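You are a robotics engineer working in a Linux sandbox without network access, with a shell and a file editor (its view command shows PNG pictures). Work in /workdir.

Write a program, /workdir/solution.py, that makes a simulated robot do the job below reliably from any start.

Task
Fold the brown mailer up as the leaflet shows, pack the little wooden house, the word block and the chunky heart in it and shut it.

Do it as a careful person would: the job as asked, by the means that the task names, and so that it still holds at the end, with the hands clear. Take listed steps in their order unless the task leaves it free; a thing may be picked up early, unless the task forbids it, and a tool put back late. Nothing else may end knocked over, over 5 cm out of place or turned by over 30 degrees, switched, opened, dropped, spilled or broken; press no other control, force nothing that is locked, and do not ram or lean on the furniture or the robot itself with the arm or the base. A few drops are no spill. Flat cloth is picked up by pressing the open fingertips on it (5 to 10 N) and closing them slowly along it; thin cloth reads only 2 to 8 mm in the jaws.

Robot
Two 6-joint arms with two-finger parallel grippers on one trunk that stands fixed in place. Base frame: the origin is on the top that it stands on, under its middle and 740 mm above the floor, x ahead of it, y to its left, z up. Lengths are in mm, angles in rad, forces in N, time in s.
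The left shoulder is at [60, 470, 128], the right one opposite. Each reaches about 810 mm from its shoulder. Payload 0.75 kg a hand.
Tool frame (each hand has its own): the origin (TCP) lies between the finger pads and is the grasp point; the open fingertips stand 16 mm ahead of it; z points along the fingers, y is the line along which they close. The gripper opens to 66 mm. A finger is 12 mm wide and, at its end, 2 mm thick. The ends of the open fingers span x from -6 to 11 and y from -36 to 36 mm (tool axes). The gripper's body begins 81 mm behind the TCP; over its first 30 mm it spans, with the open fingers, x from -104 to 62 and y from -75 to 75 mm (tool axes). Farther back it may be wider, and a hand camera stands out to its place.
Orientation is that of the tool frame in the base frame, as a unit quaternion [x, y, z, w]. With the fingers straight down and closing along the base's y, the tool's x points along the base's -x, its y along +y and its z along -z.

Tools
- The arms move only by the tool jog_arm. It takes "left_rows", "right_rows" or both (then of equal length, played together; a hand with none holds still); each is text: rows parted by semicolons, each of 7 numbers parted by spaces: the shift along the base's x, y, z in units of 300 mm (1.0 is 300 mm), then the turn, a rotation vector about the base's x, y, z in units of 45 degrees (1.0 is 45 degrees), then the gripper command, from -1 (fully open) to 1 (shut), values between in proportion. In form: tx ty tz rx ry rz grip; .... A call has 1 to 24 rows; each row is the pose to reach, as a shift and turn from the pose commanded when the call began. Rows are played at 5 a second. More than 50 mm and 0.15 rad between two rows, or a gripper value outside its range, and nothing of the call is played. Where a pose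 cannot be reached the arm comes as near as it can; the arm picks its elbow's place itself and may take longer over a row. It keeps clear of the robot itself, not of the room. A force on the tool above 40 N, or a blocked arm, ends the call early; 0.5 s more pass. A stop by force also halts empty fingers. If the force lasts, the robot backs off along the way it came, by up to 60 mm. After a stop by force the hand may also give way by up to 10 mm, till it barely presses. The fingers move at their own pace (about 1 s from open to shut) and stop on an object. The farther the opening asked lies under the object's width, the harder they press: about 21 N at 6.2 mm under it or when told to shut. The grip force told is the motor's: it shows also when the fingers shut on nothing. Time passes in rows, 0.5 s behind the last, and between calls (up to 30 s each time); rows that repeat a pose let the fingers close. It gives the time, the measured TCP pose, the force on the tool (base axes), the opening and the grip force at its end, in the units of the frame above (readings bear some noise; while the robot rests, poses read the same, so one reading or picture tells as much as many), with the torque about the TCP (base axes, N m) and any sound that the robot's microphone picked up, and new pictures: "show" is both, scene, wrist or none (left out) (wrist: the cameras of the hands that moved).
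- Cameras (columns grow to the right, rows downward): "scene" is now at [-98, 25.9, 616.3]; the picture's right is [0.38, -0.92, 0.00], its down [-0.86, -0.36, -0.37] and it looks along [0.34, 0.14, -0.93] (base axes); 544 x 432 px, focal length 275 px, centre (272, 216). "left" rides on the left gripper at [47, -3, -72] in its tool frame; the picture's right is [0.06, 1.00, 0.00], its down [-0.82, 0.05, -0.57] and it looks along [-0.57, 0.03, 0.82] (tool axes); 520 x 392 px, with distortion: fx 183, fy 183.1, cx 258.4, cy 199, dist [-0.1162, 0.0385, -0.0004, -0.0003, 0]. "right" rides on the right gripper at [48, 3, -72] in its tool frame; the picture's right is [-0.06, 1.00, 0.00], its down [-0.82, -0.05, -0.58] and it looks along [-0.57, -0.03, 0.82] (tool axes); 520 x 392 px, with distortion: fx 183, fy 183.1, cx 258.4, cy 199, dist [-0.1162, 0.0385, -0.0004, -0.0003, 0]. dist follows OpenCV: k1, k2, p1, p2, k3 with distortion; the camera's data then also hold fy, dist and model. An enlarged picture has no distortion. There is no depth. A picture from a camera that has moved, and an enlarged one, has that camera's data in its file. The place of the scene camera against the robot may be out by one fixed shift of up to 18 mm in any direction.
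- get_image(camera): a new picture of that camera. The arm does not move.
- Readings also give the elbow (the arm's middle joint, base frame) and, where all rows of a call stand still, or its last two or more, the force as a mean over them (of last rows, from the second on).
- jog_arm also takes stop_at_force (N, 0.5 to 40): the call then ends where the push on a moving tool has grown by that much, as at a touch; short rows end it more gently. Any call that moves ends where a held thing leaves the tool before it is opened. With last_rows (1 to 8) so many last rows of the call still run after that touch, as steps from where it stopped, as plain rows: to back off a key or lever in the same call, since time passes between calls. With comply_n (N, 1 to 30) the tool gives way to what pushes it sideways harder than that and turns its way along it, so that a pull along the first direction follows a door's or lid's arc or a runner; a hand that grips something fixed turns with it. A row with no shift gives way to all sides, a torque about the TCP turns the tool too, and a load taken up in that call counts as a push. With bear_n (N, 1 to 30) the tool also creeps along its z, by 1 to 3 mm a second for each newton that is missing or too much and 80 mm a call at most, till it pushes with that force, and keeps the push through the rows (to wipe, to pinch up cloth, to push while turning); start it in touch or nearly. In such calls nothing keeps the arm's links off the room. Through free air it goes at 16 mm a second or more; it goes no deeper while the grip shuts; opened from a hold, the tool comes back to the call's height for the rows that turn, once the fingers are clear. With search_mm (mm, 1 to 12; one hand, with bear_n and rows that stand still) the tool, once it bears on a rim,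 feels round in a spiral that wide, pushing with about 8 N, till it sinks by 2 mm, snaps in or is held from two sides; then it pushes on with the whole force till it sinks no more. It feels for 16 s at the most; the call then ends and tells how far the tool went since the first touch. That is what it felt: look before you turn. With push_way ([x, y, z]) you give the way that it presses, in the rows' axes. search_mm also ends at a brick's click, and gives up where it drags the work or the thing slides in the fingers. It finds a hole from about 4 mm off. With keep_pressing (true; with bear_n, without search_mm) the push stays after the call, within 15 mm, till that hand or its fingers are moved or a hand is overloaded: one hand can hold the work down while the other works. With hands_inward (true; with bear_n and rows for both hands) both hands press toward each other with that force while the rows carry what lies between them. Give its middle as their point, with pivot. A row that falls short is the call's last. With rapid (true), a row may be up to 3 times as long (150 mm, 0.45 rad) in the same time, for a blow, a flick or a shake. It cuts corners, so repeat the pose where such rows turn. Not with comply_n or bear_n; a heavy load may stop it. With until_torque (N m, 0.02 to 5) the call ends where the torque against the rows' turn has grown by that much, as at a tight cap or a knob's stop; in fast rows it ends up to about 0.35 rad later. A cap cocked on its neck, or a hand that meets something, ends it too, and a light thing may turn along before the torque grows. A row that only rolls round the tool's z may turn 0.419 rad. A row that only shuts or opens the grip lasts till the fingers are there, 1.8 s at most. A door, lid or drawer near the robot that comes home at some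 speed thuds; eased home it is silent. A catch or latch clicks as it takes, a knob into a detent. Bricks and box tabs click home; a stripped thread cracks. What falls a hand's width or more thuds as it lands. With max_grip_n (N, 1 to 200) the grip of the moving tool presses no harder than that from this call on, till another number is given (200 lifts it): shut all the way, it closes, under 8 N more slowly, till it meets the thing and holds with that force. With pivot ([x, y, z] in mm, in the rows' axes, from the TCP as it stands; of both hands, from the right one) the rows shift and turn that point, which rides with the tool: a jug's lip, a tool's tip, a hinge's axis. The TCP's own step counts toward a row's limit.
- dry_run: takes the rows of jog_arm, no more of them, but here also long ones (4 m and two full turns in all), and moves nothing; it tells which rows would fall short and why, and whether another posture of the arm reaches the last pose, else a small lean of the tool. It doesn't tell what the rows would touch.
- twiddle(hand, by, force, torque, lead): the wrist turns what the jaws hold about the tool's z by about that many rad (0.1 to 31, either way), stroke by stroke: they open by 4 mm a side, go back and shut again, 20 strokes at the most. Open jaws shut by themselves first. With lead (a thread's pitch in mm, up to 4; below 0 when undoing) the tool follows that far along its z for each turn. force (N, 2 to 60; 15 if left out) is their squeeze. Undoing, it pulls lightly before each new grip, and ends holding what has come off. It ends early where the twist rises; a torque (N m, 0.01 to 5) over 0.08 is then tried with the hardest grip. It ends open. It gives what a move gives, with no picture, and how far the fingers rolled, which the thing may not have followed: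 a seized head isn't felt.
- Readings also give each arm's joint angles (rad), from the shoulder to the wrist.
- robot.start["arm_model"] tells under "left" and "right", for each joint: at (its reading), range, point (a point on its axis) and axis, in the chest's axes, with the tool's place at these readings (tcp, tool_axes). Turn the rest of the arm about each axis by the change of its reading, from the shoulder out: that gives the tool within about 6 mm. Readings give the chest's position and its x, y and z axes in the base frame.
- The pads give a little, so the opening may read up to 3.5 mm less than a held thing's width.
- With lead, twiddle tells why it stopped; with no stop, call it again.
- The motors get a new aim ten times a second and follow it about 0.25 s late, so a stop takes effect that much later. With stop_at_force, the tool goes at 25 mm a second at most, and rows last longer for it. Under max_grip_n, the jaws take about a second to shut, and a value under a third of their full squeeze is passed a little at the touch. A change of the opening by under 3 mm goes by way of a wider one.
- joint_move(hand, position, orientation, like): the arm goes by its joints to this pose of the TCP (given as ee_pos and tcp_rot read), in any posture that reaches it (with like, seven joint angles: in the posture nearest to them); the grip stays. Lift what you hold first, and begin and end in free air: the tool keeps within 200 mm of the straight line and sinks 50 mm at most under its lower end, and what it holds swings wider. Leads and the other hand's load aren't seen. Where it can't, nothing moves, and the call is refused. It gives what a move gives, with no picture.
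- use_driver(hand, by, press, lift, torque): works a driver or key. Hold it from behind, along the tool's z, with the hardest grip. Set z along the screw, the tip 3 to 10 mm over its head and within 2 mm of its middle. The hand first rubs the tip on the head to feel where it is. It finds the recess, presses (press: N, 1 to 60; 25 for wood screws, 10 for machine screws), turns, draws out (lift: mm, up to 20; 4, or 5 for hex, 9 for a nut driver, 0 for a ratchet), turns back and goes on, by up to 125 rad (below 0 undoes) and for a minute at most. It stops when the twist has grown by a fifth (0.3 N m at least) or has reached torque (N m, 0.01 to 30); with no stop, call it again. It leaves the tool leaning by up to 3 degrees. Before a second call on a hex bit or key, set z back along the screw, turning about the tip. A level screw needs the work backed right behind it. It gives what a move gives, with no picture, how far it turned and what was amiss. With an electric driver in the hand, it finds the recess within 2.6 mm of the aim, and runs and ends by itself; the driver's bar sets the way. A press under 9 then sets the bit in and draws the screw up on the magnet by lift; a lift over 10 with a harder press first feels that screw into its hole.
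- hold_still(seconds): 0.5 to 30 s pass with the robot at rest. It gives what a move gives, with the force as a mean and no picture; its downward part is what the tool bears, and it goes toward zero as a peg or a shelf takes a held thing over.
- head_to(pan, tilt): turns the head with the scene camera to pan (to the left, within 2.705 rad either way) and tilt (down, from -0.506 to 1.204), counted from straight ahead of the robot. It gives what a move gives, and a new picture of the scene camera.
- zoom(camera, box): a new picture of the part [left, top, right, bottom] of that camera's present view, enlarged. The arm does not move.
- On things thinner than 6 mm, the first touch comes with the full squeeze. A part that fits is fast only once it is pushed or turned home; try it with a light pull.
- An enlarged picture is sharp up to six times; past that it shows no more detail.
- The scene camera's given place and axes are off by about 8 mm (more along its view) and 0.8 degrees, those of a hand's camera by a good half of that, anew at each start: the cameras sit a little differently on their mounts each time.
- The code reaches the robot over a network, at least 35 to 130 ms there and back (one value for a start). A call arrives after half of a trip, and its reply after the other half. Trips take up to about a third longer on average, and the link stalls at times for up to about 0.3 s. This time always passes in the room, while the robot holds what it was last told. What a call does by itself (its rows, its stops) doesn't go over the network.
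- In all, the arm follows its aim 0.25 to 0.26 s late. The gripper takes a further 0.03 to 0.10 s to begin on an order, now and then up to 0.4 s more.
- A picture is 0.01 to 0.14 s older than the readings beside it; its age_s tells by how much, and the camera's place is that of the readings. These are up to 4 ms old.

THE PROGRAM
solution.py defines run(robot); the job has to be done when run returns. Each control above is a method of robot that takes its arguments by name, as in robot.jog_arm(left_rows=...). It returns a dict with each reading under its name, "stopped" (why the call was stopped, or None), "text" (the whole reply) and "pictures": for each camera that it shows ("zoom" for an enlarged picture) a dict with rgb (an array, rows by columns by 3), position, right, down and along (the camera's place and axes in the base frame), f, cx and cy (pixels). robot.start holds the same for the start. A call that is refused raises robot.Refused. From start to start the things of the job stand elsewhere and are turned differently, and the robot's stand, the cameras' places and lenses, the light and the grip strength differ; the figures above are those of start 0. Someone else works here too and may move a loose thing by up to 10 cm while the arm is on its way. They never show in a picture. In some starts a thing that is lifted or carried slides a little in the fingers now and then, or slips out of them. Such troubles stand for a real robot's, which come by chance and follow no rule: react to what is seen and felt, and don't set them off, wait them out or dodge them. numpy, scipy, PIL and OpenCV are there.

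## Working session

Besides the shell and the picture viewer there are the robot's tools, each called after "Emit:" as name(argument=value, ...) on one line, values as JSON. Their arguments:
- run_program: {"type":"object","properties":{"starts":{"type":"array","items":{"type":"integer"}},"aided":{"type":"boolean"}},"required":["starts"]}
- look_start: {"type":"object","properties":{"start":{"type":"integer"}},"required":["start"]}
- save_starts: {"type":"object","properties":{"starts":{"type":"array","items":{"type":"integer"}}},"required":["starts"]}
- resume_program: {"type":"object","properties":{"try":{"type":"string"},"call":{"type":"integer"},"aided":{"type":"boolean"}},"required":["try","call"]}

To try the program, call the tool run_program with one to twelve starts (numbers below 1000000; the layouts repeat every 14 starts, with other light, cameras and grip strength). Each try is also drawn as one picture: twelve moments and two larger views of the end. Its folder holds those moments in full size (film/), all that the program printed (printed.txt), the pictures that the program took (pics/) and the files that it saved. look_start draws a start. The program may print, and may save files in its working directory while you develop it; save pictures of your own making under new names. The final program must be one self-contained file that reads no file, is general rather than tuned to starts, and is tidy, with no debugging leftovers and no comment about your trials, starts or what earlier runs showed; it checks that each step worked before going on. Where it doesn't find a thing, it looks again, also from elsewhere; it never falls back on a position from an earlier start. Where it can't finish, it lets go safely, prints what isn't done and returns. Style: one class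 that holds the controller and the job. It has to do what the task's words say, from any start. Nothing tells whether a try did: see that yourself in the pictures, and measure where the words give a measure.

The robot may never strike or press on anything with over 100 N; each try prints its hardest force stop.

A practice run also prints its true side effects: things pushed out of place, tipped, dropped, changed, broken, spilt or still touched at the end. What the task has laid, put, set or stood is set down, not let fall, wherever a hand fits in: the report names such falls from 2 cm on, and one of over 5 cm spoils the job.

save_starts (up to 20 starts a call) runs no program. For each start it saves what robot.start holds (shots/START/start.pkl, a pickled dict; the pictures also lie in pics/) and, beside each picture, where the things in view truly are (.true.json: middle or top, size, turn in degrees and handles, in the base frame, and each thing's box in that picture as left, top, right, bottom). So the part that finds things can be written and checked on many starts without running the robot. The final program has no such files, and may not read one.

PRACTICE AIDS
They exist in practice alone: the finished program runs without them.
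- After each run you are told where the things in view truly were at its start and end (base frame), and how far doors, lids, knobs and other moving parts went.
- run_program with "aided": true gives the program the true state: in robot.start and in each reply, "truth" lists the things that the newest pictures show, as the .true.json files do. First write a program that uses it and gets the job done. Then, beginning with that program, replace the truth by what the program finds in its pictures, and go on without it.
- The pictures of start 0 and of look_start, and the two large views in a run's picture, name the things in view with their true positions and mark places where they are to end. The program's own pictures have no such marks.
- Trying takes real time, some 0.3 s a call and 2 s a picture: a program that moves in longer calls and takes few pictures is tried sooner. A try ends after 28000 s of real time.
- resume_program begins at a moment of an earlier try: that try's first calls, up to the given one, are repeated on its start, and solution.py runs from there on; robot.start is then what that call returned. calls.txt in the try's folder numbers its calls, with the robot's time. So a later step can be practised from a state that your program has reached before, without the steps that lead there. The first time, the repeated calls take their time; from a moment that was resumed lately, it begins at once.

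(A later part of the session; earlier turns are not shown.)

```bash
cd /workdir && cat src/p2.py src/p2b.py
```

```text
    # The mailer's shape

    def frames(self, angles=None, place=None):
        """The poses that carry each panel from the flat blank to where it is."""
        angles = {**self.angles, **(angles or {})}
        frames = {None: self.place if place is None else place}
        for name, panel in PANELS.items():
            frames[name] = frames[panel['parent']] @ turn(panel['axis'], math.radians(angles[name]), panel['crease'])
        del frames[None]
        return frames

    def on_panel(self, name, angle, reach, along=0, off=0):
        """A point on a panel's outer face, or off it, when the panel stands at this angle."""
        panel = PANELS[name]
        point = panel['crease'] + panel['out'] * reach + np.abs(panel['axis']) * along - UP * (CARD / 2 + off)
        return apply(self.frames({name: angle})[name], point)

    def at(self, *point):
        return apply(self.place, point)

    def way(self, *direction):
        return self.place[:3, :3] @ direction

    # Pictures

    def corrected(self, shot, mount=None, offset=None):
        """A picture's camera, freed of the errors of its mount and of the joints."""
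        name, picture, q = shot
        mount = self.mount[name] if mount is None else mount
        if name == 'scene':
            head = np.vstack([np.column_stack([q[k] for k in ('right', 'down', 'along', 'position')]), [0, 0, 0, 1]])
            return carried(picture, head @ rigid(mount[:3], mount[3:]) @ np.linalg.inv(head))
        read = self.forward(name, q)[0]
        true = self.forward(name, q + (self.offset[name] if offset is None else offset))[0]
        lens = rigid((47, 0, -88))
        return carried(picture, true @ lens @ rigid(mount[:3], mount[3:]) @ np.linalg.inv(read @ lens))

    def hand_shot(self, hand):
        self.reply = self.robot.hold_still(seconds=0.5)
        return hand, self.robot.get_image(camera=hand)['pictures'][hand], self.joints(hand)

    def face(self, point):
        pan = math.atan2(point[1], point[0] + 110)
        tilt = min(1.2, math.atan2(620 - point[2], math.hypot(point[0] + 95, point[1])))
        self.reply = self.robot.head_to(pan=pan, tilt=tilt)
        self.view = self.reply['pictures']['scene']
        return 'scene', self.view, self.view

    def scene_shot(self, point, reach):
        """An enlarged picture of what lies within reach of a point."""
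        camera = self.corrected(('scene', self.view, self.view))
        size = vec(*self.view['rgb'].shape[1::-1])
        half = size / size[1] * min(size[1] / 2, camera['f'] * reach / ((point - camera['position']) @ camera['along']))
        middle = np.clip(project(camera, point), half, size - half)
        box = np.r_[middle - half, middle + half].round().astype(int).tolist()
        return 'scene', self.robot.zoom(camera='scene', box=box)['pictures']['zoom'], self.view

    @staticmethod
    def from_above(camera, middle, reach, grain, height=0):
        """The picture laid on a level plane: rows run along x, columns along y."""
        steps = np.arange(-reach, reach + 1e-6, grain)
        x, y = np.meshgrid(middle[0] + steps, middle[1] + steps, indexing='ij')
        points = np.stack([x, y, np.full_like(x, height)], -1)
        uv = project(camera, points).astype(np.float32) - 0.5
        return cv2.remap(camera['rgb'], uv[..., 0], uv[..., 1], cv2.INTER_LINEAR).astype(np.float32), points

    def find_blank(self, camera):
        """Searches the table for the brown shape of the flat blank. Tells how well it matches."""
        grain, reach = 4, 280
        rgb, points = self.from_above(camera, (150, 0), 600, grain)
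        lit = rgb.sum(2) > 120
        warmth = np.log((rgb[..., 0] + 5) / (rgb[..., 2] + 5))
        table = np.percentile(warmth[lit & (np.abs(points[..., 0] - 120) < 150)], 40)
        brown = (np.clip((warmth - table - 0.12) / 0.15, 0, 1) * lit).astype(np.float32)
        best = (-1, None)
        for yaw in np.radians(np.arange(0, 360, 3)):
            shape = np.zeros((2 * reach // grain + 1,) * 2, np.uint8)
            for panel in PANELS.values():
                corners = (panel['outline'] @ rigid(rotvec=UP * yaw)[:2, :2].T + reach) / grain
                cv2.fillPoly(shape, [corners[:, ::-1].round().astype(np.int32)], 1)
            inner, outer = (change(shape, np.ones((13, 13), np.uint8)).astype(np.float32) for change in (cv2.erode, cv2.dilate))
            pattern = (shape - 0.7 * inner) / (shape - 0.7 * inner).sum() - (outer - shape) / (outer - shape).sum()
            _, score, _, (column, row) = cv2.minMaxLoc(cv2.matchTemplate(brown, pattern, cv2.TM_CCORR))
            if score > best[0]:
                best = (score, rigid(points[row + reach // grain, column + reach // grain], UP * yaw))
        self.place = best[1]
        return best[0]

    # Calibration on the flat blank

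    def match_blank(self, camera):
        """Finds the flat blank's rim in a picture: points on the blank, their pixels and the rim's normals there."""
        flat, outward = EDGE_POINT[~EDGE_JOINED], EDGE_NORMAL[~EDGE_JOINED]
        points, outward = apply(self.place, flat), outward @ self.place[:3, :3].T
        rgb = camera['rgb'].astype(float)
        warmth, size = rgb[..., 0] - rgb[..., 2], vec(*rgb.shape[1::-1])
        box = np.ones((7, 7), np.uint8)
        dark = cv2.dilate(cv2.morphologyEx((rgb.sum(2) < 170).astype(np.uint8), cv2.MORPH_OPEN, box), box)

        def nudged(x):
            return carried(camera, rigid(x[:3]) @ turn(x[3:], 1 / 200, camera['position']))

        x = np.zeros(6)
        for span in (24, 24, 16, 10, 6, 4, 3, 3):
            now = nudged(x)
            uv = project(now, points)
            normal = unit((project(now, points + np.cross(UP, outward)) - uv)[:, ::-1] * (1, -1) + 1e-9)
            normal *= np.sign(((project(now, points + outward) - uv) * normal).sum(1))[:, None]
            steps = np.arange(-span, span + 0.1, 0.5)
            lines = np.moveaxis(uv[:, None] + normal[:, None] * steps[:, None] - 0.5, -1, 0)[::-1]
            values = map_coordinates(gaussian_filter(warmth, max(0.5, span / 14)), lines, order=1, mode='nearest')
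            fall = (values[:, :-2] - values[:, 2:]) * (1 - map_coordinates(dark, lines[..., 1:-1], order=0, mode='nearest'))
            where, height = peak(fall, steps[1:-1], span)
            seen = ((unit(points - now['position']) @ now['along'] > 0.45) & (height > (2.5 if span > 8 else 5))
                    & (np.abs(uv - size / 2) < size / 2 - 5).all(1))
            if seen.sum() < 40:
                return None
            pixels, normal = (uv + normal * where[:, None])[seen], normal[seen]
            fit = least_squares(lambda x: np.r_[((project(nudged(x), points[seen]) - pixels) * normal).sum(1), x * 0.02],
                                x, loss='cauchy', f_scale=max(0.4, span / 7))
            x = fit.x
        good = np.abs(fit.fun[:-6]) < 0.8
        return (flat[seen][good], pixels[good], normal[good]) if good.sum() > 60 and good.mean() > 0.6 else None

    def adjust(self, matches):
        """Fits the blank's place, the cameras' mounts and the joints' offsets to the matched rims."""
        spread = np.r_[50, 50, 0.2, np.tile(np.repeat([6, 0.012], 3), 3), np.full(12, 0.025)]
        place = self.place

        def unpack(x):
            x = x * spread
            return (shifted(place, (x[0], x[1], 0), UP * x[2]), dict(zip(self.mount, x[3:21].reshape(3, 6))),
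                    dict(zip(HANDS, x[21:].reshape(2, 6))))

        def errors(x):
            blank, mount, offset = unpack(x)
            return np.concatenate([
                ((project(self.corrected(shot, mount[shot[0]], offset.get(shot[0])), apply(blank, flat)) - pixels) * normal).sum(1)
                * min(1, 500 / shot[1]['f']) for shot, (flat, pixels, normal) in matches] + [x * 2])

        fit = least_squares(errors, np.zeros(len(spread)), loss='soft_l1')
        self.place, self.mount, self.offset = unpack(fit.x)
        return np.array([np.sqrt(np.mean(part ** 2)) for part in np.split(fit.fun, np.cumsum([len(m[0]) for _, m in matches]))[:-1]])

    def calibration_poses(self, hand):
        side = HANDS[hand]
        middle = vec(np.clip(self.place[0, 3], 190, 250), np.clip(self.place[1, 3], -60, 60), 0)
        for point, along, housing in (((20, 110, 110), (0, -0.1), (0, -1)), ((60, 30, 80), (-0.6, 0), (-1, -0.3)),
                                      ((90, 70, 70), (0, 0), (-1, 0)), ((0, -20, 90), (-0.3, 0.3), (1, -0.2)),
                                      ((-10, 130, 70), (0.4, -0.5), (1, -0.5)), ((0, 170, 70), (-0.3, -0.4), (-0.2, -1)),
                                      ((40, -40, 80), (0, -0.5), (-1, 0)), ((10, 40, 150), (0.1, 0.2), (0.3, -1))):
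            flip = vec(1, side, 1)
            along = vec(*along, -1) * flip
            yield tool(middle + point * flip, along, np.cross(vec(*housing, 0) * flip, along))

    def calibrate(self):
        for hand in sorted(HANDS, key=lambda h: abs(self.pose(h)[1, 3])):
            self.park(hand)
        if self.find_blank(self.corrected(self.face(vec(150, 0, 0)))) < 0.3:
            raise Failed('the flat mailer was not found')
        self.face(self.at(0, 0, 0))
        shots = [self.scene_shot(self.at(0, 50, 0), 250)]
        for hand in HANDS:
            for pose in self.calibration_poses(hand):
                strain, q = self.posture(hand, [pose])
                if strain < 1:
                    self.swing_to(hand, q)
                    shots.append(self.hand_shot(hand))
            self.park(hand)
        matches = [(shot, self.match_blank(self.corrected(shot))) for shot in shots]
        self.note([(s[0][0], m and len(m[0])) for s, m in matches])
        matches = [m for m in matches if m[1]]
        self.note(self.adjust(matches))


    # Following the mailer as it is folded

    @staticmethod
    def edge_maps(camera):
        """Per pixel: is it not a hand's, how much it looks like cut card, and the slopes of light and of hue."""
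        rgb = np.log(camera['rgb'] + np.float32(8))
        light, warmth, box = rgb.mean(2), rgb[..., 0] - rgb[..., 2], np.ones((7, 7), np.uint8)
        hand = ((light < np.percentile(light, 70) - 0.65) & (warmth < np.percentile(warmth, 90) - 0.35)).astype(np.uint8)
        clear = 1 - cv2.dilate(cv2.morphologyEx(hand, cv2.MORPH_OPEN, box), box)
        clear[[0, -1]] = clear[:, [0, -1]] = 0
        flutes = gaussian_filter(np.clip((cv2.morphologyEx(light, cv2.MORPH_CLOSE, box) - light - 0.2) / 0.6, 0, 1), 1.2)
        slopes = [gaussian_filter(c, 1, order=order) for c in (light, 1.5 * warmth) for order in ((0, 1), (1, 0))]
        return np.dstack([clear, flutes, *slopes]).astype(np.float32)

    def edges_seen(self, camera, angles, place, without=()):
        """The edges in view: their panels, points on the blank, pixels, normals there, weights, and which show flutes."""
        frames = np.array(list(self.frames(angles, place).values()))
        back = np.linalg.inv(frames)
        eye = back[:, :3, :3] @ camera['position'] + back[:, :3, 3]
        sight = unit(eye[EDGE_PANEL] - EDGE_POINT)
        cut = ~EDGE_JOINED & ((sight * EDGE_NORMAL).sum(1) > 0.3)
        flat = EDGE_POINT - np.outer(np.where(cut, 1, 1 - np.sign(sight[:, 2])), UP * CARD / 2)
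        points, ahead = (np.einsum('nij,nj->ni', frames[EDGE_PANEL, :3, :3], p) + frames[EDGE_PANEL, :3, 3]
                         for p in (flat, flat + np.cross(UP, EDGE_NORMAL)))
        bend = np.array([abs({**self.angles, **angles}[name]) for name in PANELS])
        seen = ~EDGE_JOINED | (bend[EDGE_PANEL] > 30) & EDGE_CREASE
        for i, (name, panel) in enumerate(PANELS.items()):
            if name in without:
                seen &= EDGE_PANEL != i
                continue
            local = apply(back[i], points)
            share = (CARD / 2 - local[:, 2]) / (eye[i, 2] - local[:, 2])
            behind = np.flatnonzero((share > 0.004) & (share < 1) & (EDGE_PANEL != i))
            crossing = local[behind, :2] + share[behind, None] * (eye[i, :2] - local[behind, :2])
            seen[behind] &= (crossing @ panel['sides'].T - panel['limits']).max(1) > 1.2
        uv = project(camera, points[seen])
        tangent = project(camera, ahead[seen]) - uv
        weight = np.linalg.norm(tangent, axis=1) * np.where(EDGE_JOINED[seen], 0.4, 1)
        return EDGE_PANEL[seen], flat[seen], uv, unit(tangent[:, ::-1] * (1, -1) + 1e-9), weight, cut[seen]

    @staticmethod
    def edge_strength(maps, uv, normal, cut, steps):
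        """How clear the edges are at steps across them (1: clear), and whether the picture shows these places."""
        lines = (uv[:, None] + normal[:, None] * steps[:, None] - 0.5).astype(np.float32)
        values = [cv2.remap(part, lines[..., 0], lines[..., 1], cv2.INTER_LINEAR) for part in (maps[..., :2], maps[..., 2:])]
        across = (values[1].reshape(*lines.shape[:2], 2, 2) * normal[:, None, None]).sum(-1)
        step = np.linalg.norm(across, axis=-1) / 0.06
        return np.where(cut[:, None], values[0][..., 1] / 0.22, step), values[0][..., 0].min(1) > 0.9

    def evidence(self, camera, maps, angles, without=()):
        """The length of the edges that the picture bears out, less a share for those that it does not."""
        _, _, uv, normal, weight, cut = self.edges_seen(camera, angles, self.place, without)
        strength, shown = self.edge_strength(maps, uv, normal, cut, vec(-1.3, 0, 1.3))
        cells = np.c_[np.round(uv / 3), np.round(np.abs(normal[:, 0]) * 1.5)] @ (4096, 4, 1)
        _, cell, crowd = np.unique(cells, return_inverse=True, return_counts=True)
        return (shown * weight * (np.minimum(strength.max(1), 1) / crowd[cell] ** 0.5 - 0.35)).sum()

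    def refine(self, camera, maps, spans):
        """Fits the mailer's place and angles to the edges nearby. Tells the share of them that was found."""
        names = list(PANELS)[1:]
        for span in spans:
            panel, flat, uv, normal, weight, cut = self.edges_seen(camera, {}, self.place)
            steps = np.arange(-span - 0.5, span + 0.6, 0.5)
            strength, shown = self.edge_strength(maps, uv, normal, cut, steps)
            where, height = peak(strength, steps, span)
            found = shown & (height > 0.4) & (np.abs(where) < span)
            pixels, trust = uv + normal * where[:, None], np.sqrt(weight * np.clip(height, 0, 1)) * found

            def state(x):
                return {name: self.angles[name] + a for name, a in zip(names, x[3:])}, self.place @ rigid((*x[:2], 0), UP * x[2] / 100)

            def errors(x):
                frames = np.array(list(self.frames(*state(x)).values()))[panel]
                points = np.einsum('nij,nj->ni', frames[:, :3, :3], flat) + frames[:, :3, 3]
                return np.r_[((project(camera, points) - pixels) * normal).sum(1) * trust, x[:3] * 0.1, x[3:] * 0.6]

            fit = least_squares(errors, np.zeros(3 + len(names)), loss='cauchy', f_scale=span / 4, max_nfev=6)
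            angles, self.place = state(fit.x)
            self.angles.update(angles)
            self.lay_flat()
        return (weight * (found & (np.abs(where) < 1.2))).sum() / max((weight * shown).sum(), 200)

    def lay_flat(self):
        """No panel goes through the table."""
        for name, panel in list(PANELS.items())[1:]:
            while apply(self.frames()[name], np.insert(panel['outline'], 2, 0, 1))[:, 2].min() < -0.5 and self.angles[name] < 0:
                self.angles[name] = min(0, self.angles[name] + 1)

    def scan_crease(self, camera, maps, name, low, high):
        now = self.angles[name]
        choices = np.arange(low, high + 0.1, 1 if name in (('wall', BACK), 'lid') else 2.5)
        scores = [self.evidence(camera, maps, {name: a}) - abs(a - now) * 0.03 for a in choices]
        self.angles[name] = float(choices[np.argmax(scores)])

    def scan_flap(self, camera, maps, side):
        """Finds first the outer wall of a side flap and then how far the rest is rolled."""
        names, outers = list(flap(side, 0, 0)), np.arange(0, 91, 1.5)
        scores = np.array([self.evidence(camera, maps, flap(side, a, 0), names[1:]) for a in outers])
        peaks = sorted(np.flatnonzero(scores == maximum_filter(scores, 5)), key=lambda i: -scores[i])[:2]
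        shapes = [flap(side, a, roll) for a in {*outers[peaks], 90} for roll in range(0, 181, 4)]
        self.angles.update(max(shapes, key=lambda shape: self.evidence(camera, maps, shape)))

    def scan_place(self, camera, maps, reach, swing):
        """Searches the table nearby for the mailer in the shape that it is thought to have."""
        grain = max(2, reach / 25)
        size = 2 * int(grain * 0.7) + 1
        slopes = maps[..., 2:].reshape(*maps.shape[:2], 2, 2)
        ways = [vec(math.cos(a), math.sin(a)) for a in np.arange(8) * np.pi / 8]
        layers = [np.linalg.norm(slopes @ way, axis=-1) / 0.08 for way in ways] + [maps[..., 1] / 0.22]
        layers = np.array([(np.minimum(cv2.dilate(layer, np.ones((size, size))), 1) - 0.3) * (maps[..., 0] > 0.9) for layer in layers])
        panel, flat, _, _, weight, cut = (part[::2] for part in self.edges_seen(camera, {}, self.place))
        shifts = np.array([(x, y, 0) for x in np.arange(-reach, reach + 1, grain) for y in np.arange(-reach, reach + 1, grain)])
        best = []
        for yaw in np.arange(-swing, swing + 1e-6, grain / 170):
            place = self.place @ rigid(rotvec=UP * yaw)
            frames = np.array(list(self.frames({}, place).values()))[panel]
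            points = np.einsum('nij,nj->ni', frames[:, :3, :3], flat) + frames[:, :3, 3]
            tangent = np.diff(project(camera, points), axis=0, append=0)
            layer = np.where(cut, 8, np.round(np.arctan2(-tangent[:, 0], tangent[:, 1]) * 8 / np.pi).astype(int) % 8)
            uv = np.clip(project(camera, points + shifts[:, None]), 0, vec(*maps.shape[1::-1]) - 1).astype(int)
            scores = layers[layer, uv[..., 1], uv[..., 0]] @ weight
            best.append((scores.max(), shifted(place, shifts[scores.argmax()])))
        self.place = max(best, key=lambda choice: choice[0])[1]

    def track(self, camera, ranges, reach, swing):
        maps = self.edge_maps(camera)
        self.scan_place(camera, maps, reach, swing)
        for side in SIDES:
            if ('outer', side) in ranges:
                self.scan_flap(camera, maps, side)
        for _ in range(2):
            for name in list(PANELS)[1:]:
                if name in ranges and name not in {**flap(1, 0, 0), **flap(-1, 0, 0)}:
                    self.scan_crease(camera, maps, name, *ranges[name])
            share = self.refine(camera, maps, (4, 2.5, 2))
        return share

    def look(self, *changed):
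        """Follows the mailer in a new picture, and searches for it if it is not where it was.

        The creases named may be far from the angles that they are thought to have.
        """
        place, angles = self.place, dict(self.angles)
        near = {name: (max(-5, angles[name] - 45), angles[name] + 35) for name in changed}
        wide = {**{name: (max(-5, angle - 25), angle + 25) for name, angle in angles.items() if angle > 10}, **near}
        best = (0, place, angles)
        for attempt, (ranges, reach, swing) in enumerate(((near, 12, 0.07), (wide, 35, 0.3), (wide, 140, 0.8))):
            self.place, self.angles = place, dict(angles)
            if reach > 50:
                camera = self.corrected(self.scene_shot(self.at(0, 25, 50), 310))
                self.scan_place(camera, self.edge_maps(camera), reach, swing)
                reach, swing = 12, 0.07
            if attempt != 1:
                camera = self.corrected(self.scene_shot(self.at(0, 25, 50), 195))
            share = self.track(camera, ranges, reach, swing)
            best = max(best, (share, self.place, self.angles), key=lambda choice: choice[0])
            if share > 0.8:
                break
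        self.share, self.place, self.angles = best
        if self.share < 0.6:
            self.place, self.angles = place, angles
            raise Failed('the mailer could not be made out')
        return camera
```

```bash
cd /workdir && cat src/p3.py
```

```text
    # Moves that the folds are made of

    def note(self, *a):
        print(*a)

    def side_of(self, hand):
        """The side of the mailer that faces this hand's arm."""
        return HANDS[hand] if self.place[1, 0] > 0 else -HANDS[hand]

    def hand_for(self, side):
        return next(h for h in HANDS if self.side_of(h) == side)

    @staticmethod
    def other(hand):
        return next(h for h in HANDS if h != hand)

    def gaps(self, hand, poses, points, angles=None):
        """For each pose, the least gap between points of the hand and the table, the other hand and the mailer."""
        body = np.concatenate([apply(pose, points) for pose in poses])
        gaps = [body[:, 2], cdist(body, apply(self.goal(self.other(hand)), HAND_BODY)).min(1) - HAND_GRAIN]
        for name, frame in self.frames(angles).items():
            local = apply(np.linalg.inv(frame), body)
            beside = (local[:, :2] @ PANELS[name]['sides'].T - PANELS[name]['limits']).max(1)
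            gaps.append(np.hypot(np.maximum(beside, 0), local[:, 2] - CARD / 2))
        self.why = (['table', 'hand'] + list(PANELS))[np.argmin(np.min(gaps, 1))], int(np.argmin(np.min(gaps, 0)) // len(points))
        return np.min(gaps, 0).reshape(len(poses), -1).min(1) - HAND_GRAIN

    def clearance(self, hand, poses, angles=None):
        return self.gaps(hand, poses, HAND_BODY, angles).min()

    def easiest(self, hand, *paths, angles=None):
        """The first of the paths that is easy and clear enough, with either finger in the lead."""
        options = [option for path in paths for option in (path, [pose @ turn(UP, np.pi) for pose in path])]
        costs = []
        for option in options:
            costs.append(max(self.posture(hand, option)[0], 1 - self.clearance(hand, option, angles) / 25))
            if len(costs) % 2 == 0 and min(costs) < 0.6:
                break
        best = int(np.argmin(costs))
        self.note('    easiest', hand,  ' '.join(('*' if i == best else '') + f'{min(9, self.posture(hand, o)[0]):.1f}/{self.clearance(hand, o, angles):.0f}' + (f':{short(self.why[0])}@{self.why[1]}' if self.clearance(hand, o, angles) < 10 else '') for i, o in enumerate(options[:len(costs)])))
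        if costs[best] > 1.8:
            raise Failed(f'the {hand} hand cannot reach its work')
        return options[best]

    def route(self, hand, near):
        """Between joint angles at the work and the parking place: those at which to turn from straight to swinging."""
        side, start = self.side_of(hand), self.forward(hand, near)[0]
        fingers = [(0, way * self.opening[hand] / 2, z) for way in SIDES for z in (-10, -30, -50)]
        shifts = [UP * max(10, 130 - start[2, 3]), UP * 20 - start[:3, 2] * 110, *(self.way(side * x, y, z) for x, y, z in (
            (40, -40, 100), (110, 0, 90), (130, -50, 60), (130, 60, 70), (190, 0, 60), (60, -70, 130), (0, 0, 190)))]
        choices = []
        for shift in shifts:
            straight = [shifted(start, shift * t) for t in np.linspace(0, 1, 9)]
            q = near
            for pose in straight:
                q = self.inverse(hand, pose, q)
            poses = straight + [self.forward(hand, joints)[0] for joints in np.linspace(q, self.relay(hand, q), 16)]
            leeway = [max(0, 30 - 0.5 * np.linalg.norm(pose[:3, 3] - start[:3, 3])) for pose in poses]
            gap = (self.gaps(hand, poses, np.vstack([HAND_BODY, fingers])) + leeway).min()
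            choices.append((max(self.strain(hand, straight, near) ** 2, 1 - gap / 40), q, gap, self.why))
            if choices[-1][0] < 0.5:
                break
        best = min(choices, key=lambda choice: choice[0])
        if best[0] > 0.7: self.note('    route', hand, ' '.join(f'{min(9, c[0]):.2f}/{c[2]:.0f}:{short(c[3][0])}@{c[3][1]}' for c in choices))
        return best[1]

    def arrive(self, hand, path, opening):
        """Brings a hand from free air to the start of a path."""
        self.opening[hand] = opening
        self.swing_to(hand, self.route(hand, self.posture(hand, path)[1]))
        self.move(hand, path[0])
        self.settle(hand)

    def leave(self, hand):
        """Takes a hand from its work and parks it."""
        q = self.route(hand, self.wanted[hand] + self.offset[hand])
        self.move(hand, self.forward(hand, q)[0], free=False)
        self.park(hand)

    def press(self, hand, force, gap):
        """Lowers a hand across a small gap and has it bear on what is beneath."""
        self.move(hand, shifted(self.goal(hand), -UP * (gap + 2)), step=3, free=False, push=-UP * 2)
        self.bear({hand: -UP * force})

    def bear(self, pushes):
        """Makes hands that are in touch push with these forces."""
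        aims = {}
        for hand, push in pushes.items():
            q = self.joints(hand)
            self.slack[hand] = np.clip(self.forward(hand, q)[1][:3].T @ push / JOINT_STIFFNESS / 0.004, -1, 1)
            aims[hand] = [np.r_[aim, self.opening[hand]] for aim in np.linspace(self.aim[hand], self.allow_for(hand, q, 0, push), 4)[1:]]
        self.play(aims)

    def dwell(self, seconds=8):
        """Gives a crease the time to take its set."""
        self.reply = self.robot.hold_still(seconds=seconds)

    def lean(self, side, yaw, pitch):
        """A way for the fingers to point: from one side of the mailer, or round from its back by yaw, and down."""
        yaw, pitch = np.radians([yaw, pitch])
        return self.way(-side * math.cos(yaw) * math.cos(pitch), -math.sin(yaw) * math.cos(pitch), -math.sin(pitch))

    def hold_down(self, hand, x, y, yaw=0, pitches=(58, 66, 75), force=13, angles=None):
        ways = [self.lean(self.side_of(hand), yaw, pitch) for pitch in pitches]
        paths = [[tool(self.at(x, y, CARD + 8), way, closing)] for way in ways for closing in (UP, np.cross(UP, way))]
        self.arrive(hand, self.easiest(hand, *paths, angles=angles), 0)
        self.press(hand, force, 8)

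    @staticmethod
    def lower_finger(points, pointing, opening):
        """The poses that lead the lower finger's end through these points."""
        upward = unit(UP - pointing * pointing[2])
        return [tool(point + upward * opening / 2, pointing, upward) for point in points]

    def as_held(self, hand, path):
        """The path with the same finger in the lead as the hand has now."""
        return path if path[0][:3, 1] @ self.goal(hand)[:3, 1] > 0 else [pose @ turn(UP, np.pi) for pose in path]

    def towards_crease(self, name, pitch):
        return -self.way(*PANELS[name]['out']) * math.cos(math.radians(pitch)) - UP * math.sin(math.radians(pitch))

    def scoop(self, hand, name, length, along, push=11, opening=36):
        """Creases a flat panel: a fingertip on the table bears on its cut edge and lifts it by friction."""
        arc = [(0, length + 7, -7), (0, length + 7, 2), *((a, length, 0) for a in range(0, 41, 8))]
        points = [self.on_panel(name, angle, reach, along, off) for angle, reach, off in arc]
        path = self.easiest(hand, *(self.lower_finger(points, self.towards_crease(name, pitch), opening) for pitch in (50, 58, 66)))
        out, crease = self.way(*PANELS[name]['out']), self.on_panel(name, 0, 0, along) + path[0][:3, 3] - points[0]
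        self.arrive(hand, path, opening)
        self.move(hand, path[1], step=3, free=False, push=-UP * 3)
        table = self.pose(hand)[2, 3] - path[2][2, 3]
        path = [shifted(pose, UP * table) for pose in path]
        self.move(hand, path[2], step=3, free=False, push=-out * 2 - UP * 4)
        self.bear({hand: -out * push - UP * 2, self.other(hand): out * push * 0.5 - UP * 13})
        path = [shifted(pose, self.goal(hand)[:3, 3] - path[2][:3, 3]) for pose in path]
        self.move(hand, path[3:], step=3, free=False, push=lambda pose: push * unit(crease - pose[:3, 3]))
        self.dwell(2); self.peek('scooped', adopt=False)
        self.move(hand, shifted(self.goal(hand), out * 30 + UP * 10), step=8, free=False)

    def bend_front(self, hand, along, opening=36):
        """Gets a finger under the creased front wall, pushes it right over and lets it come back."""
        name = ('wall', FRONT)
        now, pointing = self.angles[name], self.goal(hand)[:3, 2]

        def path(*places):
            points = [np.maximum(self.on_panel(name, angle, reach, along, off), (-np.inf, -np.inf, 2.5)) for angle, reach, off in places]
            return self.as_held(hand, self.lower_finger(points, pointing, opening))

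        self.move(hand, path((now, 66, 7)))
        self.move(hand, path((now, 50, 5), *((a, 44, 0) for a in np.linspace(max(now, 40), 146, 8))), step=6, free=False)
        self.dwell(); self.peek('over', adopt=False)
        self.move(hand, path(*((a, 44, 0) for a in np.linspace(146, 70, 5)), (70, 50, 20)), step=10, free=False)

    def pinch_poses(self, side, x, lean):
        """The hand above the front wall, and with the wall between its fingers."""
        name = ('wall', FRONT)
        frame, lean = self.frames()[name], math.radians(lean)
        pointing = frame[:3, :3] @ vec(-side * math.sin(lean), math.cos(lean), 0)
        return [tool(self.on_panel(name, self.angles[name], reach, x, -CARD / 2), pointing, frame[:3, 2]) for reach in (70, 28)]

    def take_hold(self, hand, path):
        self.arrive(hand, path, 40)
        self.move(hand, path[1])
        self.grip(hand, 0)

    def carrying(self, pose, places):
        """The poses of a hand that holds the mailer as it goes through these places."""
        return [place @ np.linalg.inv(self.place) @ pose for place in places]

    def let_go(self, hand):
        self.grip(hand, 36)
        pose = self.goal(hand)
        self.move(hand, shifted(pose, -pose[:3, 2] * 45), free=False)
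        self.leave(hand)

    def turn_mailer(self, middle, yaw):
        """Draws the mailer by its front wall to where its lid can rise, and turns its front to the robot."""
        now = math.atan2(self.place[1, 0], self.place[0, 0])
        places = [rigid(middle, UP * a) for a in np.linspace(now, now + (yaw - now + 1) % (2 * np.pi) - 1, 13)]
        hand = 'right'
        path = self.pinch_poses(1, 0, 0)
        path = self.easiest(hand, path + self.carrying(path[1], places), angles=None)
        self.take_hold(hand, path)
        self.move(hand, [shifted(pose, UP * 2) for pose in path[2:]] + path[-1:], step=10)
        self.place = places[-1]
        self.let_go(hand)

    def tilted(self, side, angle, fulcrum):
        """The mailer's place with one side raised."""
        return self.place @ turn(vec(0, -side, 0), math.radians(angle), vec(-side * fulcrum, 0, 0))

    def raise_back(self, hand):
        """One hand tilts the mailer, the other gets a finger under the back wall and swings it up."""
        name, side, helper = ('wall', BACK), self.side_of(hand), self.other(hand)
        pointing, x = self.lean(side, 0, 28), side * 68

        def poses(*places):
            result = []
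            for angle, along, off in places:
                inward = self.frames({name: angle})[name][:3, 2]
                inward = unit(inward - pointing * (pointing @ inward))
                result.append(tool(self.on_panel(name, angle, 48, along, off) + inward * JAW / 2, pointing, inward))
            return result

        path = self.easiest(hand, poses((0, side * 165, -14), (0, x, -10), *((a, x, 0) for a in np.linspace(15, 118, 8))))
        grasps = [self.pinch_poses(-side, side * 20, lean) for lean in (25, 10)]
        grasp = self.easiest(helper, *(g + self.carrying(g[1], [self.tilted(side, 13, 130)]) for g in grasps))
        self.take_hold(helper, grasp)
        self.move(helper, grasp[2], step=6); self.peek('tilted', adopt=False)
        self.arrive(hand, path, JAW)
        self.move(hand, path[1], step=10); self.peek('under', adopt=False)
        self.move(helper, grasp[1], step=6)
        self.let_go(helper); self.peek('down', adopt=False)
        self.hold_down(helper, -side * 10, -5, yaw=-20, pitches=(50, 58), angles={name: 100})
        self.move(hand, path[2:], step=8, free=False)
        self.dwell(); self.peek('up', adopt=False)
        self.move(hand, path[:4:-1] + [shifted(path[5], self.way(side * 100, 0, 30))], step=10, free=False)
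        self.leave(hand)
        self.leave(helper)
        self.angles[name] = 48

    def bend_back(self, hand):
        """Pushes the back wall right over, while the other hand holds a side flap, clear of the lid."""
        name, side, helper = ('wall', BACK), self.side_of(hand), self.other(hand)
        now, x = self.angles[name], -side * 40
        self.hold_down(helper, -side * 118, -22, pitches=(48, 55), force=16, angles={name: 135})
        paths = []
        for yaw in (50, 42):
            arc = [tool(self.on_panel(name, a, 45, x), self.lean(side, yaw, np.interp(a, (70, 130), (27, 55))), UP)
                   for a in np.linspace(max(now, 55), 146, 9)]
            paths.append([shifted(arc[0], self.way(*shift)) for shift in ((side * 170, 90, 5), (0, 90, 5))] + arc)
        path = self.easiest(hand, *paths, angles={name: 135})
        self.arrive(hand, path, 0)
        self.move(hand, path[1])
        self.move(hand, path[2:5], step=6, free=False); self.peek('behind', adopt=False)
        self.move(hand, path[5:], step=6, free=False)
        self.bear({hand: self.frames({name: 135})[name][:3, 2] * 7})
        self.dwell(); self.peek('over', adopt=False)
        self.move(hand, path[:2:-1] + path[1::-1], step=10, free=False)
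        self.leave(hand)
        self.leave(helper)
        self.angles[name] = 78

    def rebend_front(self, hand):
        """Pushes the standing front wall right over once more."""
        name, side, helper = ('wall', FRONT), self.side_of(hand), self.other(hand)
        now, x = self.angles[name], side * 45
        self.hold_down(helper, 0, 8, yaw=-5, pitches=(50, 58), angles={name: 135})
        places = [(now, 15), *((a, 0) for a in np.linspace(now, 146, 6))]
        ways = [self.lean(side, yaw, pitch) for yaw, pitch in ((-55, 55), (-40, 50), (-25, 45))]
        path = self.easiest(hand, *([tool(self.on_panel(name, a, 45, x, off), way, closing) for a, off in places]
                                    for way in ways for closing in (UP, np.cross(UP, way))), angles={name: 135})
        self.arrive(hand, path, 0)
        self.move(hand, path[1:], step=6, free=False)
        self.bear({hand: self.frames({name: 135})[name][:3, 2] * 7})
        self.dwell(); self.peek('over', adopt=False)
        self.move(hand, path[::-1], step=10, free=False)
        self.leave(hand)
        self.leave(helper)
        self.angles[name] = 80

    def ear_point(self, name, angle, reach, height, off):
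        """A point by an ear's outer face, with its wall all but upright."""
        wall = PANELS[name]['parent']
        point = PANELS[name]['crease'] + vec(name[1] * reach, wall[1] * (52.5 + height), -CARD / 2 - off)
        return apply(self.frames({wall: 85, name: angle})[name], point)

    def hold_back(self, hand, angle=88, force=4):
        """Pinches the lid from the side, across its wing, and sets the back wall upright with it."""
        name, side = ('wall', BACK), self.side_of(hand)
        frame = self.frames()['lid']
        upright = self.frames({name: angle})['lid'] @ np.linalg.inv(frame)
        grasps = []
        for reach, x, pitch in ((20, 68, 15), (30, 72, 28)):
            pointing = frame[:3, :3] @ vec(-side * math.cos(math.radians(pitch)), -math.sin(math.radians(pitch)), 0)
            pose = tool(self.on_panel('lid', self.angles['lid'], reach, side * x, -CARD / 2), pointing, frame[:3, 2])
            grasps.append([shifted(pose, -pointing * 70), pose, upright @ pose])
        grasp = self.easiest(hand, *grasps)
        self.arrive(hand, grasp, 50)
        self.move(hand, grasp[1])
        self.move(hand, shifted(grasp[1], frame[:3, 2] * 2), step=3, openings=[0])
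        self.grip(hand, 0)
        self.move(hand, grasp[2], step=4, free=False, push=-UP * force)
        self.angles[name] = angle

    def release_back(self, hand):
        self.grip(hand, 60)
        pose = self.goal(hand)
        self.move(hand, shifted(pose, -pose[:3, 2] * 75), free=False)
        self.leave(hand)

    def fold_back_ear(self, hand, angle=143):
        """Sweeps an ear inward with the shut fingertips, low down, so that its wall stays as it is."""
        side, helper = self.side_of(hand), self.other(hand)
        name = ('ear', side, BACK)
        now = self.angles[name]
        self.hold_back(helper, 85); self.peek('held', adopt=False)
        arc = [(now, 22), *((a, 3) for a in np.linspace(now, angle, 10))]
        ways = [self.lean(side, np.interp(a, (20, 70, 125), (15, -15, -80)), np.interp(a, (20, 70), (55, 60))) for a, _ in arc]
        points = [self.ear_point(name, a, 40, 18, off) for a, off in arc]
        path = self.easiest(hand, *([tool(p, way, np.cross(UP, way) if level else UP) for p, way in zip(points, ways)] for level in (0, 1)),
                            angles={name: 90})
        path = [shifted(path[0], self.way(side * 50, 0, 0))] + path
        self.arrive(hand, path, 0)
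        self.move(hand, path[1])
        self.move(hand, path[2:6], step=6, free=False); self.peek('half', adopt=False)
        self.move(hand, path[6:], step=6, free=False)
        self.dwell(); self.peek('ear', adopt=False)
        self.move(hand, path[:6:-1] + [shifted(path[7], self.way(side * 35, -10, 10))], step=10, free=False)
        self.leave(hand)
        self.release_back(helper)
        self.angles[name] = 80

    def hold_front(self, hand, x, angle=88):
        """Pinches the front wall, sets it upright and presses it on the table."""
        name = ('wall', FRONT)
        upright = self.frames({name: angle})[name] @ np.linalg.inv(self.frames()[name])
        grasps = [self.pinch_poses(self.side_of(hand), x, lean) for lean in (30, 20, 10)]
        grasp = self.easiest(hand, *(g + [upright @ g[1]] for g in grasps))
        self.take_hold(hand, grasp)
        self.press(hand, 8, 0)
        self.move(hand, upright @ self.goal(hand), free=False, push=-UP * 8)
        self.angles[name] = angle

    def fold_front_ear(self, hand, angle=143):
        """Sweeps an ear inward with the shut fingertips while the other hand holds its wall."""
        side, helper = self.side_of(hand), self.other(hand)
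        name = ('ear', side, FRONT)
        now = self.angles[name]
        self.hold_front(helper, -side * 30, 84); self.peek('held', adopt=False)
        arc = [(now, 20), *((a, 5) for a in np.linspace(now, angle, 10))]
        points = [self.ear_point(name, a, 38, 30, off) for a, off in arc]
        ways = [self.lean(side, 0, pitch) for pitch in (85, 75)]
        path = self.easiest(hand, *([tool(p, way, self.way(*closing)) for p in points] for way in ways for closing in ((1, 0, 0), (0, 1, 0))),
                            angles={name: 90})
        self.arrive(hand, path, 0)
        self.move(hand, path[1:], step=6, free=False)
        self.dwell(); self.peek('ear', adopt=False)
        self.move(hand, path[:5:-1] + [shifted(path[6], self.way(side * 30, 0, 10))], step=10, free=False)
        self.leave(hand)
        self.let_go(helper)
        self.angles[name] = 80
    def flap_point(self, side, outer, roll, reach, along, off=0):
        """A point on the face of the inner wall that began underneath, with the side flap rolled up so far."""
        name = ('inner', side)
        frame = self.frames({('outer', side): outer, ('top', side): roll / 2, name: roll / 2})[name]
        return apply(frame, PANELS[name]['crease'] + vec(side * reach, along, -CARD / 2 - off))

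    def raise_side(self, hand):
        """One hand tilts the mailer, the other gets a finger under a side flap and curls it up."""
        side, helper = self.side_of(hand), self.other(hand)
        stages = ((22, 12), (35, 22), (50, 35), (65, 47), (80, 62), (90, 76), (90, 90))
        paths = []
        for yaw in (0, 20, 35, 50):
            under = self.at(side * 190, 10, 16)
            points = [under + self.way(side * 40, 0, 0), under, *(self.flap_point(side, *stage, 34, -10) for stage in stages)]
            ways = [self.lean(side, yaw * share, pitch) for share, pitch in zip(np.linspace(1, 0, 9), np.linspace(38, 55, 9))]
            paths.append([self.lower_finger([point], way, 45)[0] for point, way in zip(points, ways)])
        path = self.easiest(hand, *paths)
        tilted = self.tilted(side, 7.5, 92 if self.angles['outer', -side] > 45 else 130)
        grasps = [self.pinch_poses(-side, -side * 30, lean) for lean in (30, 20, 10)]
        grasp = self.easiest(helper, *(g + self.carrying(g[1], [tilted]) for g in grasps))
        self.take_hold(helper, grasp)
        self.move(helper, grasp[2], step=6); self.peek('tilted', adopt=False)
        self.arrive(hand, path, 45)
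        self.move(hand, path[1], step=10); self.peek('under', adopt=False)
        self.move(helper, grasp[1], step=6)
        self.press(helper, 10, 0); self.peek('down', adopt=False)
        self.move(hand, path[2:6], step=8, free=False); self.peek('half', adopt=False)
        self.move(hand, path[6:], step=8, free=False)
        self.dwell(); self.peek('curled', adopt=False)
        self.move(hand, path[:3:-1] + [shifted(path[4], self.way(side * 25, 0, 0))], step=10, free=False)
        self.angles.update({('outer', side): 54, ('top', side): 25, ('inner', side): 25})
        self.leave(hand)
        self.let_go(helper)

    def lock_side(self, hand):
        """One finger rolls the inner wall over and down, the other holds the outer wall up, and they pinch the two."""
        side, helper = self.side_of(hand), self.other(hand)
        outer, roll = self.angles['outer', side], self.angles['top', side] + self.angles['inner', side]
        self.hold_front(helper, -side * 45, 90); self.peek('held', adopt=False)
        pairs = []
        for angle, bend, off in ((outer, roll, 15), (outer, roll, 0), ((outer + 90) / 2, (roll + 70) / 2, 0)):
            upper = self.flap_point(side, angle, bend, 38, 0, off)
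            pairs.append((upper + self.way(side * 39, 0, -36), upper))
        for bend, reach in ((70, 38), (90, 38), (110, 40), (125, 43), (140, 46), (156, 47), (180, 43)):
            upper = self.flap_point(side, 90, bend, reach, 0)
            pairs.append((self.at(side * 93, 0, min(42, upper[2])), upper))
        openings = [np.linalg.norm(upper - lower) for lower, upper in pairs]
        poses = [tool((lower + upper) / 2, np.cross(upper - lower, self.way(0, side, 0)), upper - lower) for lower, upper in pairs]
        paths = [[shifted(pose, self.way(0, along, 0), pose[:3, 1] * lean * np.sign(pose[:3, 0] @ self.way(0, 1, 0)))
                  for pose, lean in zip(poses, np.radians(np.interp(range(10), (3, 7), leans)))]
                 for along, leans in ((-10, (38, 10)), (-10, (50, 10)), (-10, (25, 10)), (4, (50, 35)), (4, (0, 35)))]
        path = self.easiest(hand, *paths, angles={('outer', side): 90, ('top', side): 90, ('inner', side): 90})
        self.arrive(hand, path, openings[0])
        self.move(hand, path[1:4], step=4, free=False, openings=openings[1:4])
        self.work(hand, path[4:9], openings[4:9]); self.peek('rolled', adopt=False); self.show(hand)
        for rise in (0, 3, 5):
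            self.work(hand, [shifted(path[9], UP * rise)], [17])
            self.squeeze(hand, 5); self.peek('pinched', adopt=False); self.show(hand)
            if self.width(hand) < 10.5:
                break
        self.bear({hand: np.zeros(3)})
        self.squeeze(hand, 9.5); self.peek('eased', adopt=False); self.show(hand)
        self.squeeze(hand, 14); self.peek('eased', adopt=False); self.show(hand)
        self.grip(hand, 26); self.peek('open', adopt=False)
        self.angles.update({('outer', side): 90, ('top', side): 90, ('inner', side): 90})
        self.move(hand, shifted(self.goal(hand), UP * 60), free=False)

    def squeeze(self, hand, opening):
        """Moves the fingers slowly."""
        with contextlib.suppress(Failed):
            self.play({hand: [np.r_[self.aim[hand], width] for width in np.linspace(self.opening[hand], opening, 20)]})

    def seat_side(self, hand, force=20):
        """Presses the top of a side wall with the back of a finger, to drive its tabs home."""
        side = self.side_of(hand)
        paths = [[tool(self.at(side * 77, -8, 68), self.lean(side, yaw, pitch), UP)] for yaw, pitch in ((-30, 48), (0, 48), (20, 48), (-45, 48))]
        path = self.easiest(hand, *paths)
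        self.arrive(hand, path, 0)
        self.press(hand, 8, 9); self.dwell(1); self.peek('seat', adopt=False); self.show(hand)
        self.bear({hand: -UP * force}); self.dwell(4); self.peek('seat', adopt=False); self.show(hand)

    def work(self, hand, path, openings):
        """Moves in which the card may give way between the fingers, which ends a call early."""
        for pose, opening in zip(path, openings):
            for _ in range(3):
                try:
                    self.move(hand, pose, step=4, free=False, openings=[opening])
                    break
                except Failed as stop:
                    if 'left the tool' not in str(stop):
                        raise
```

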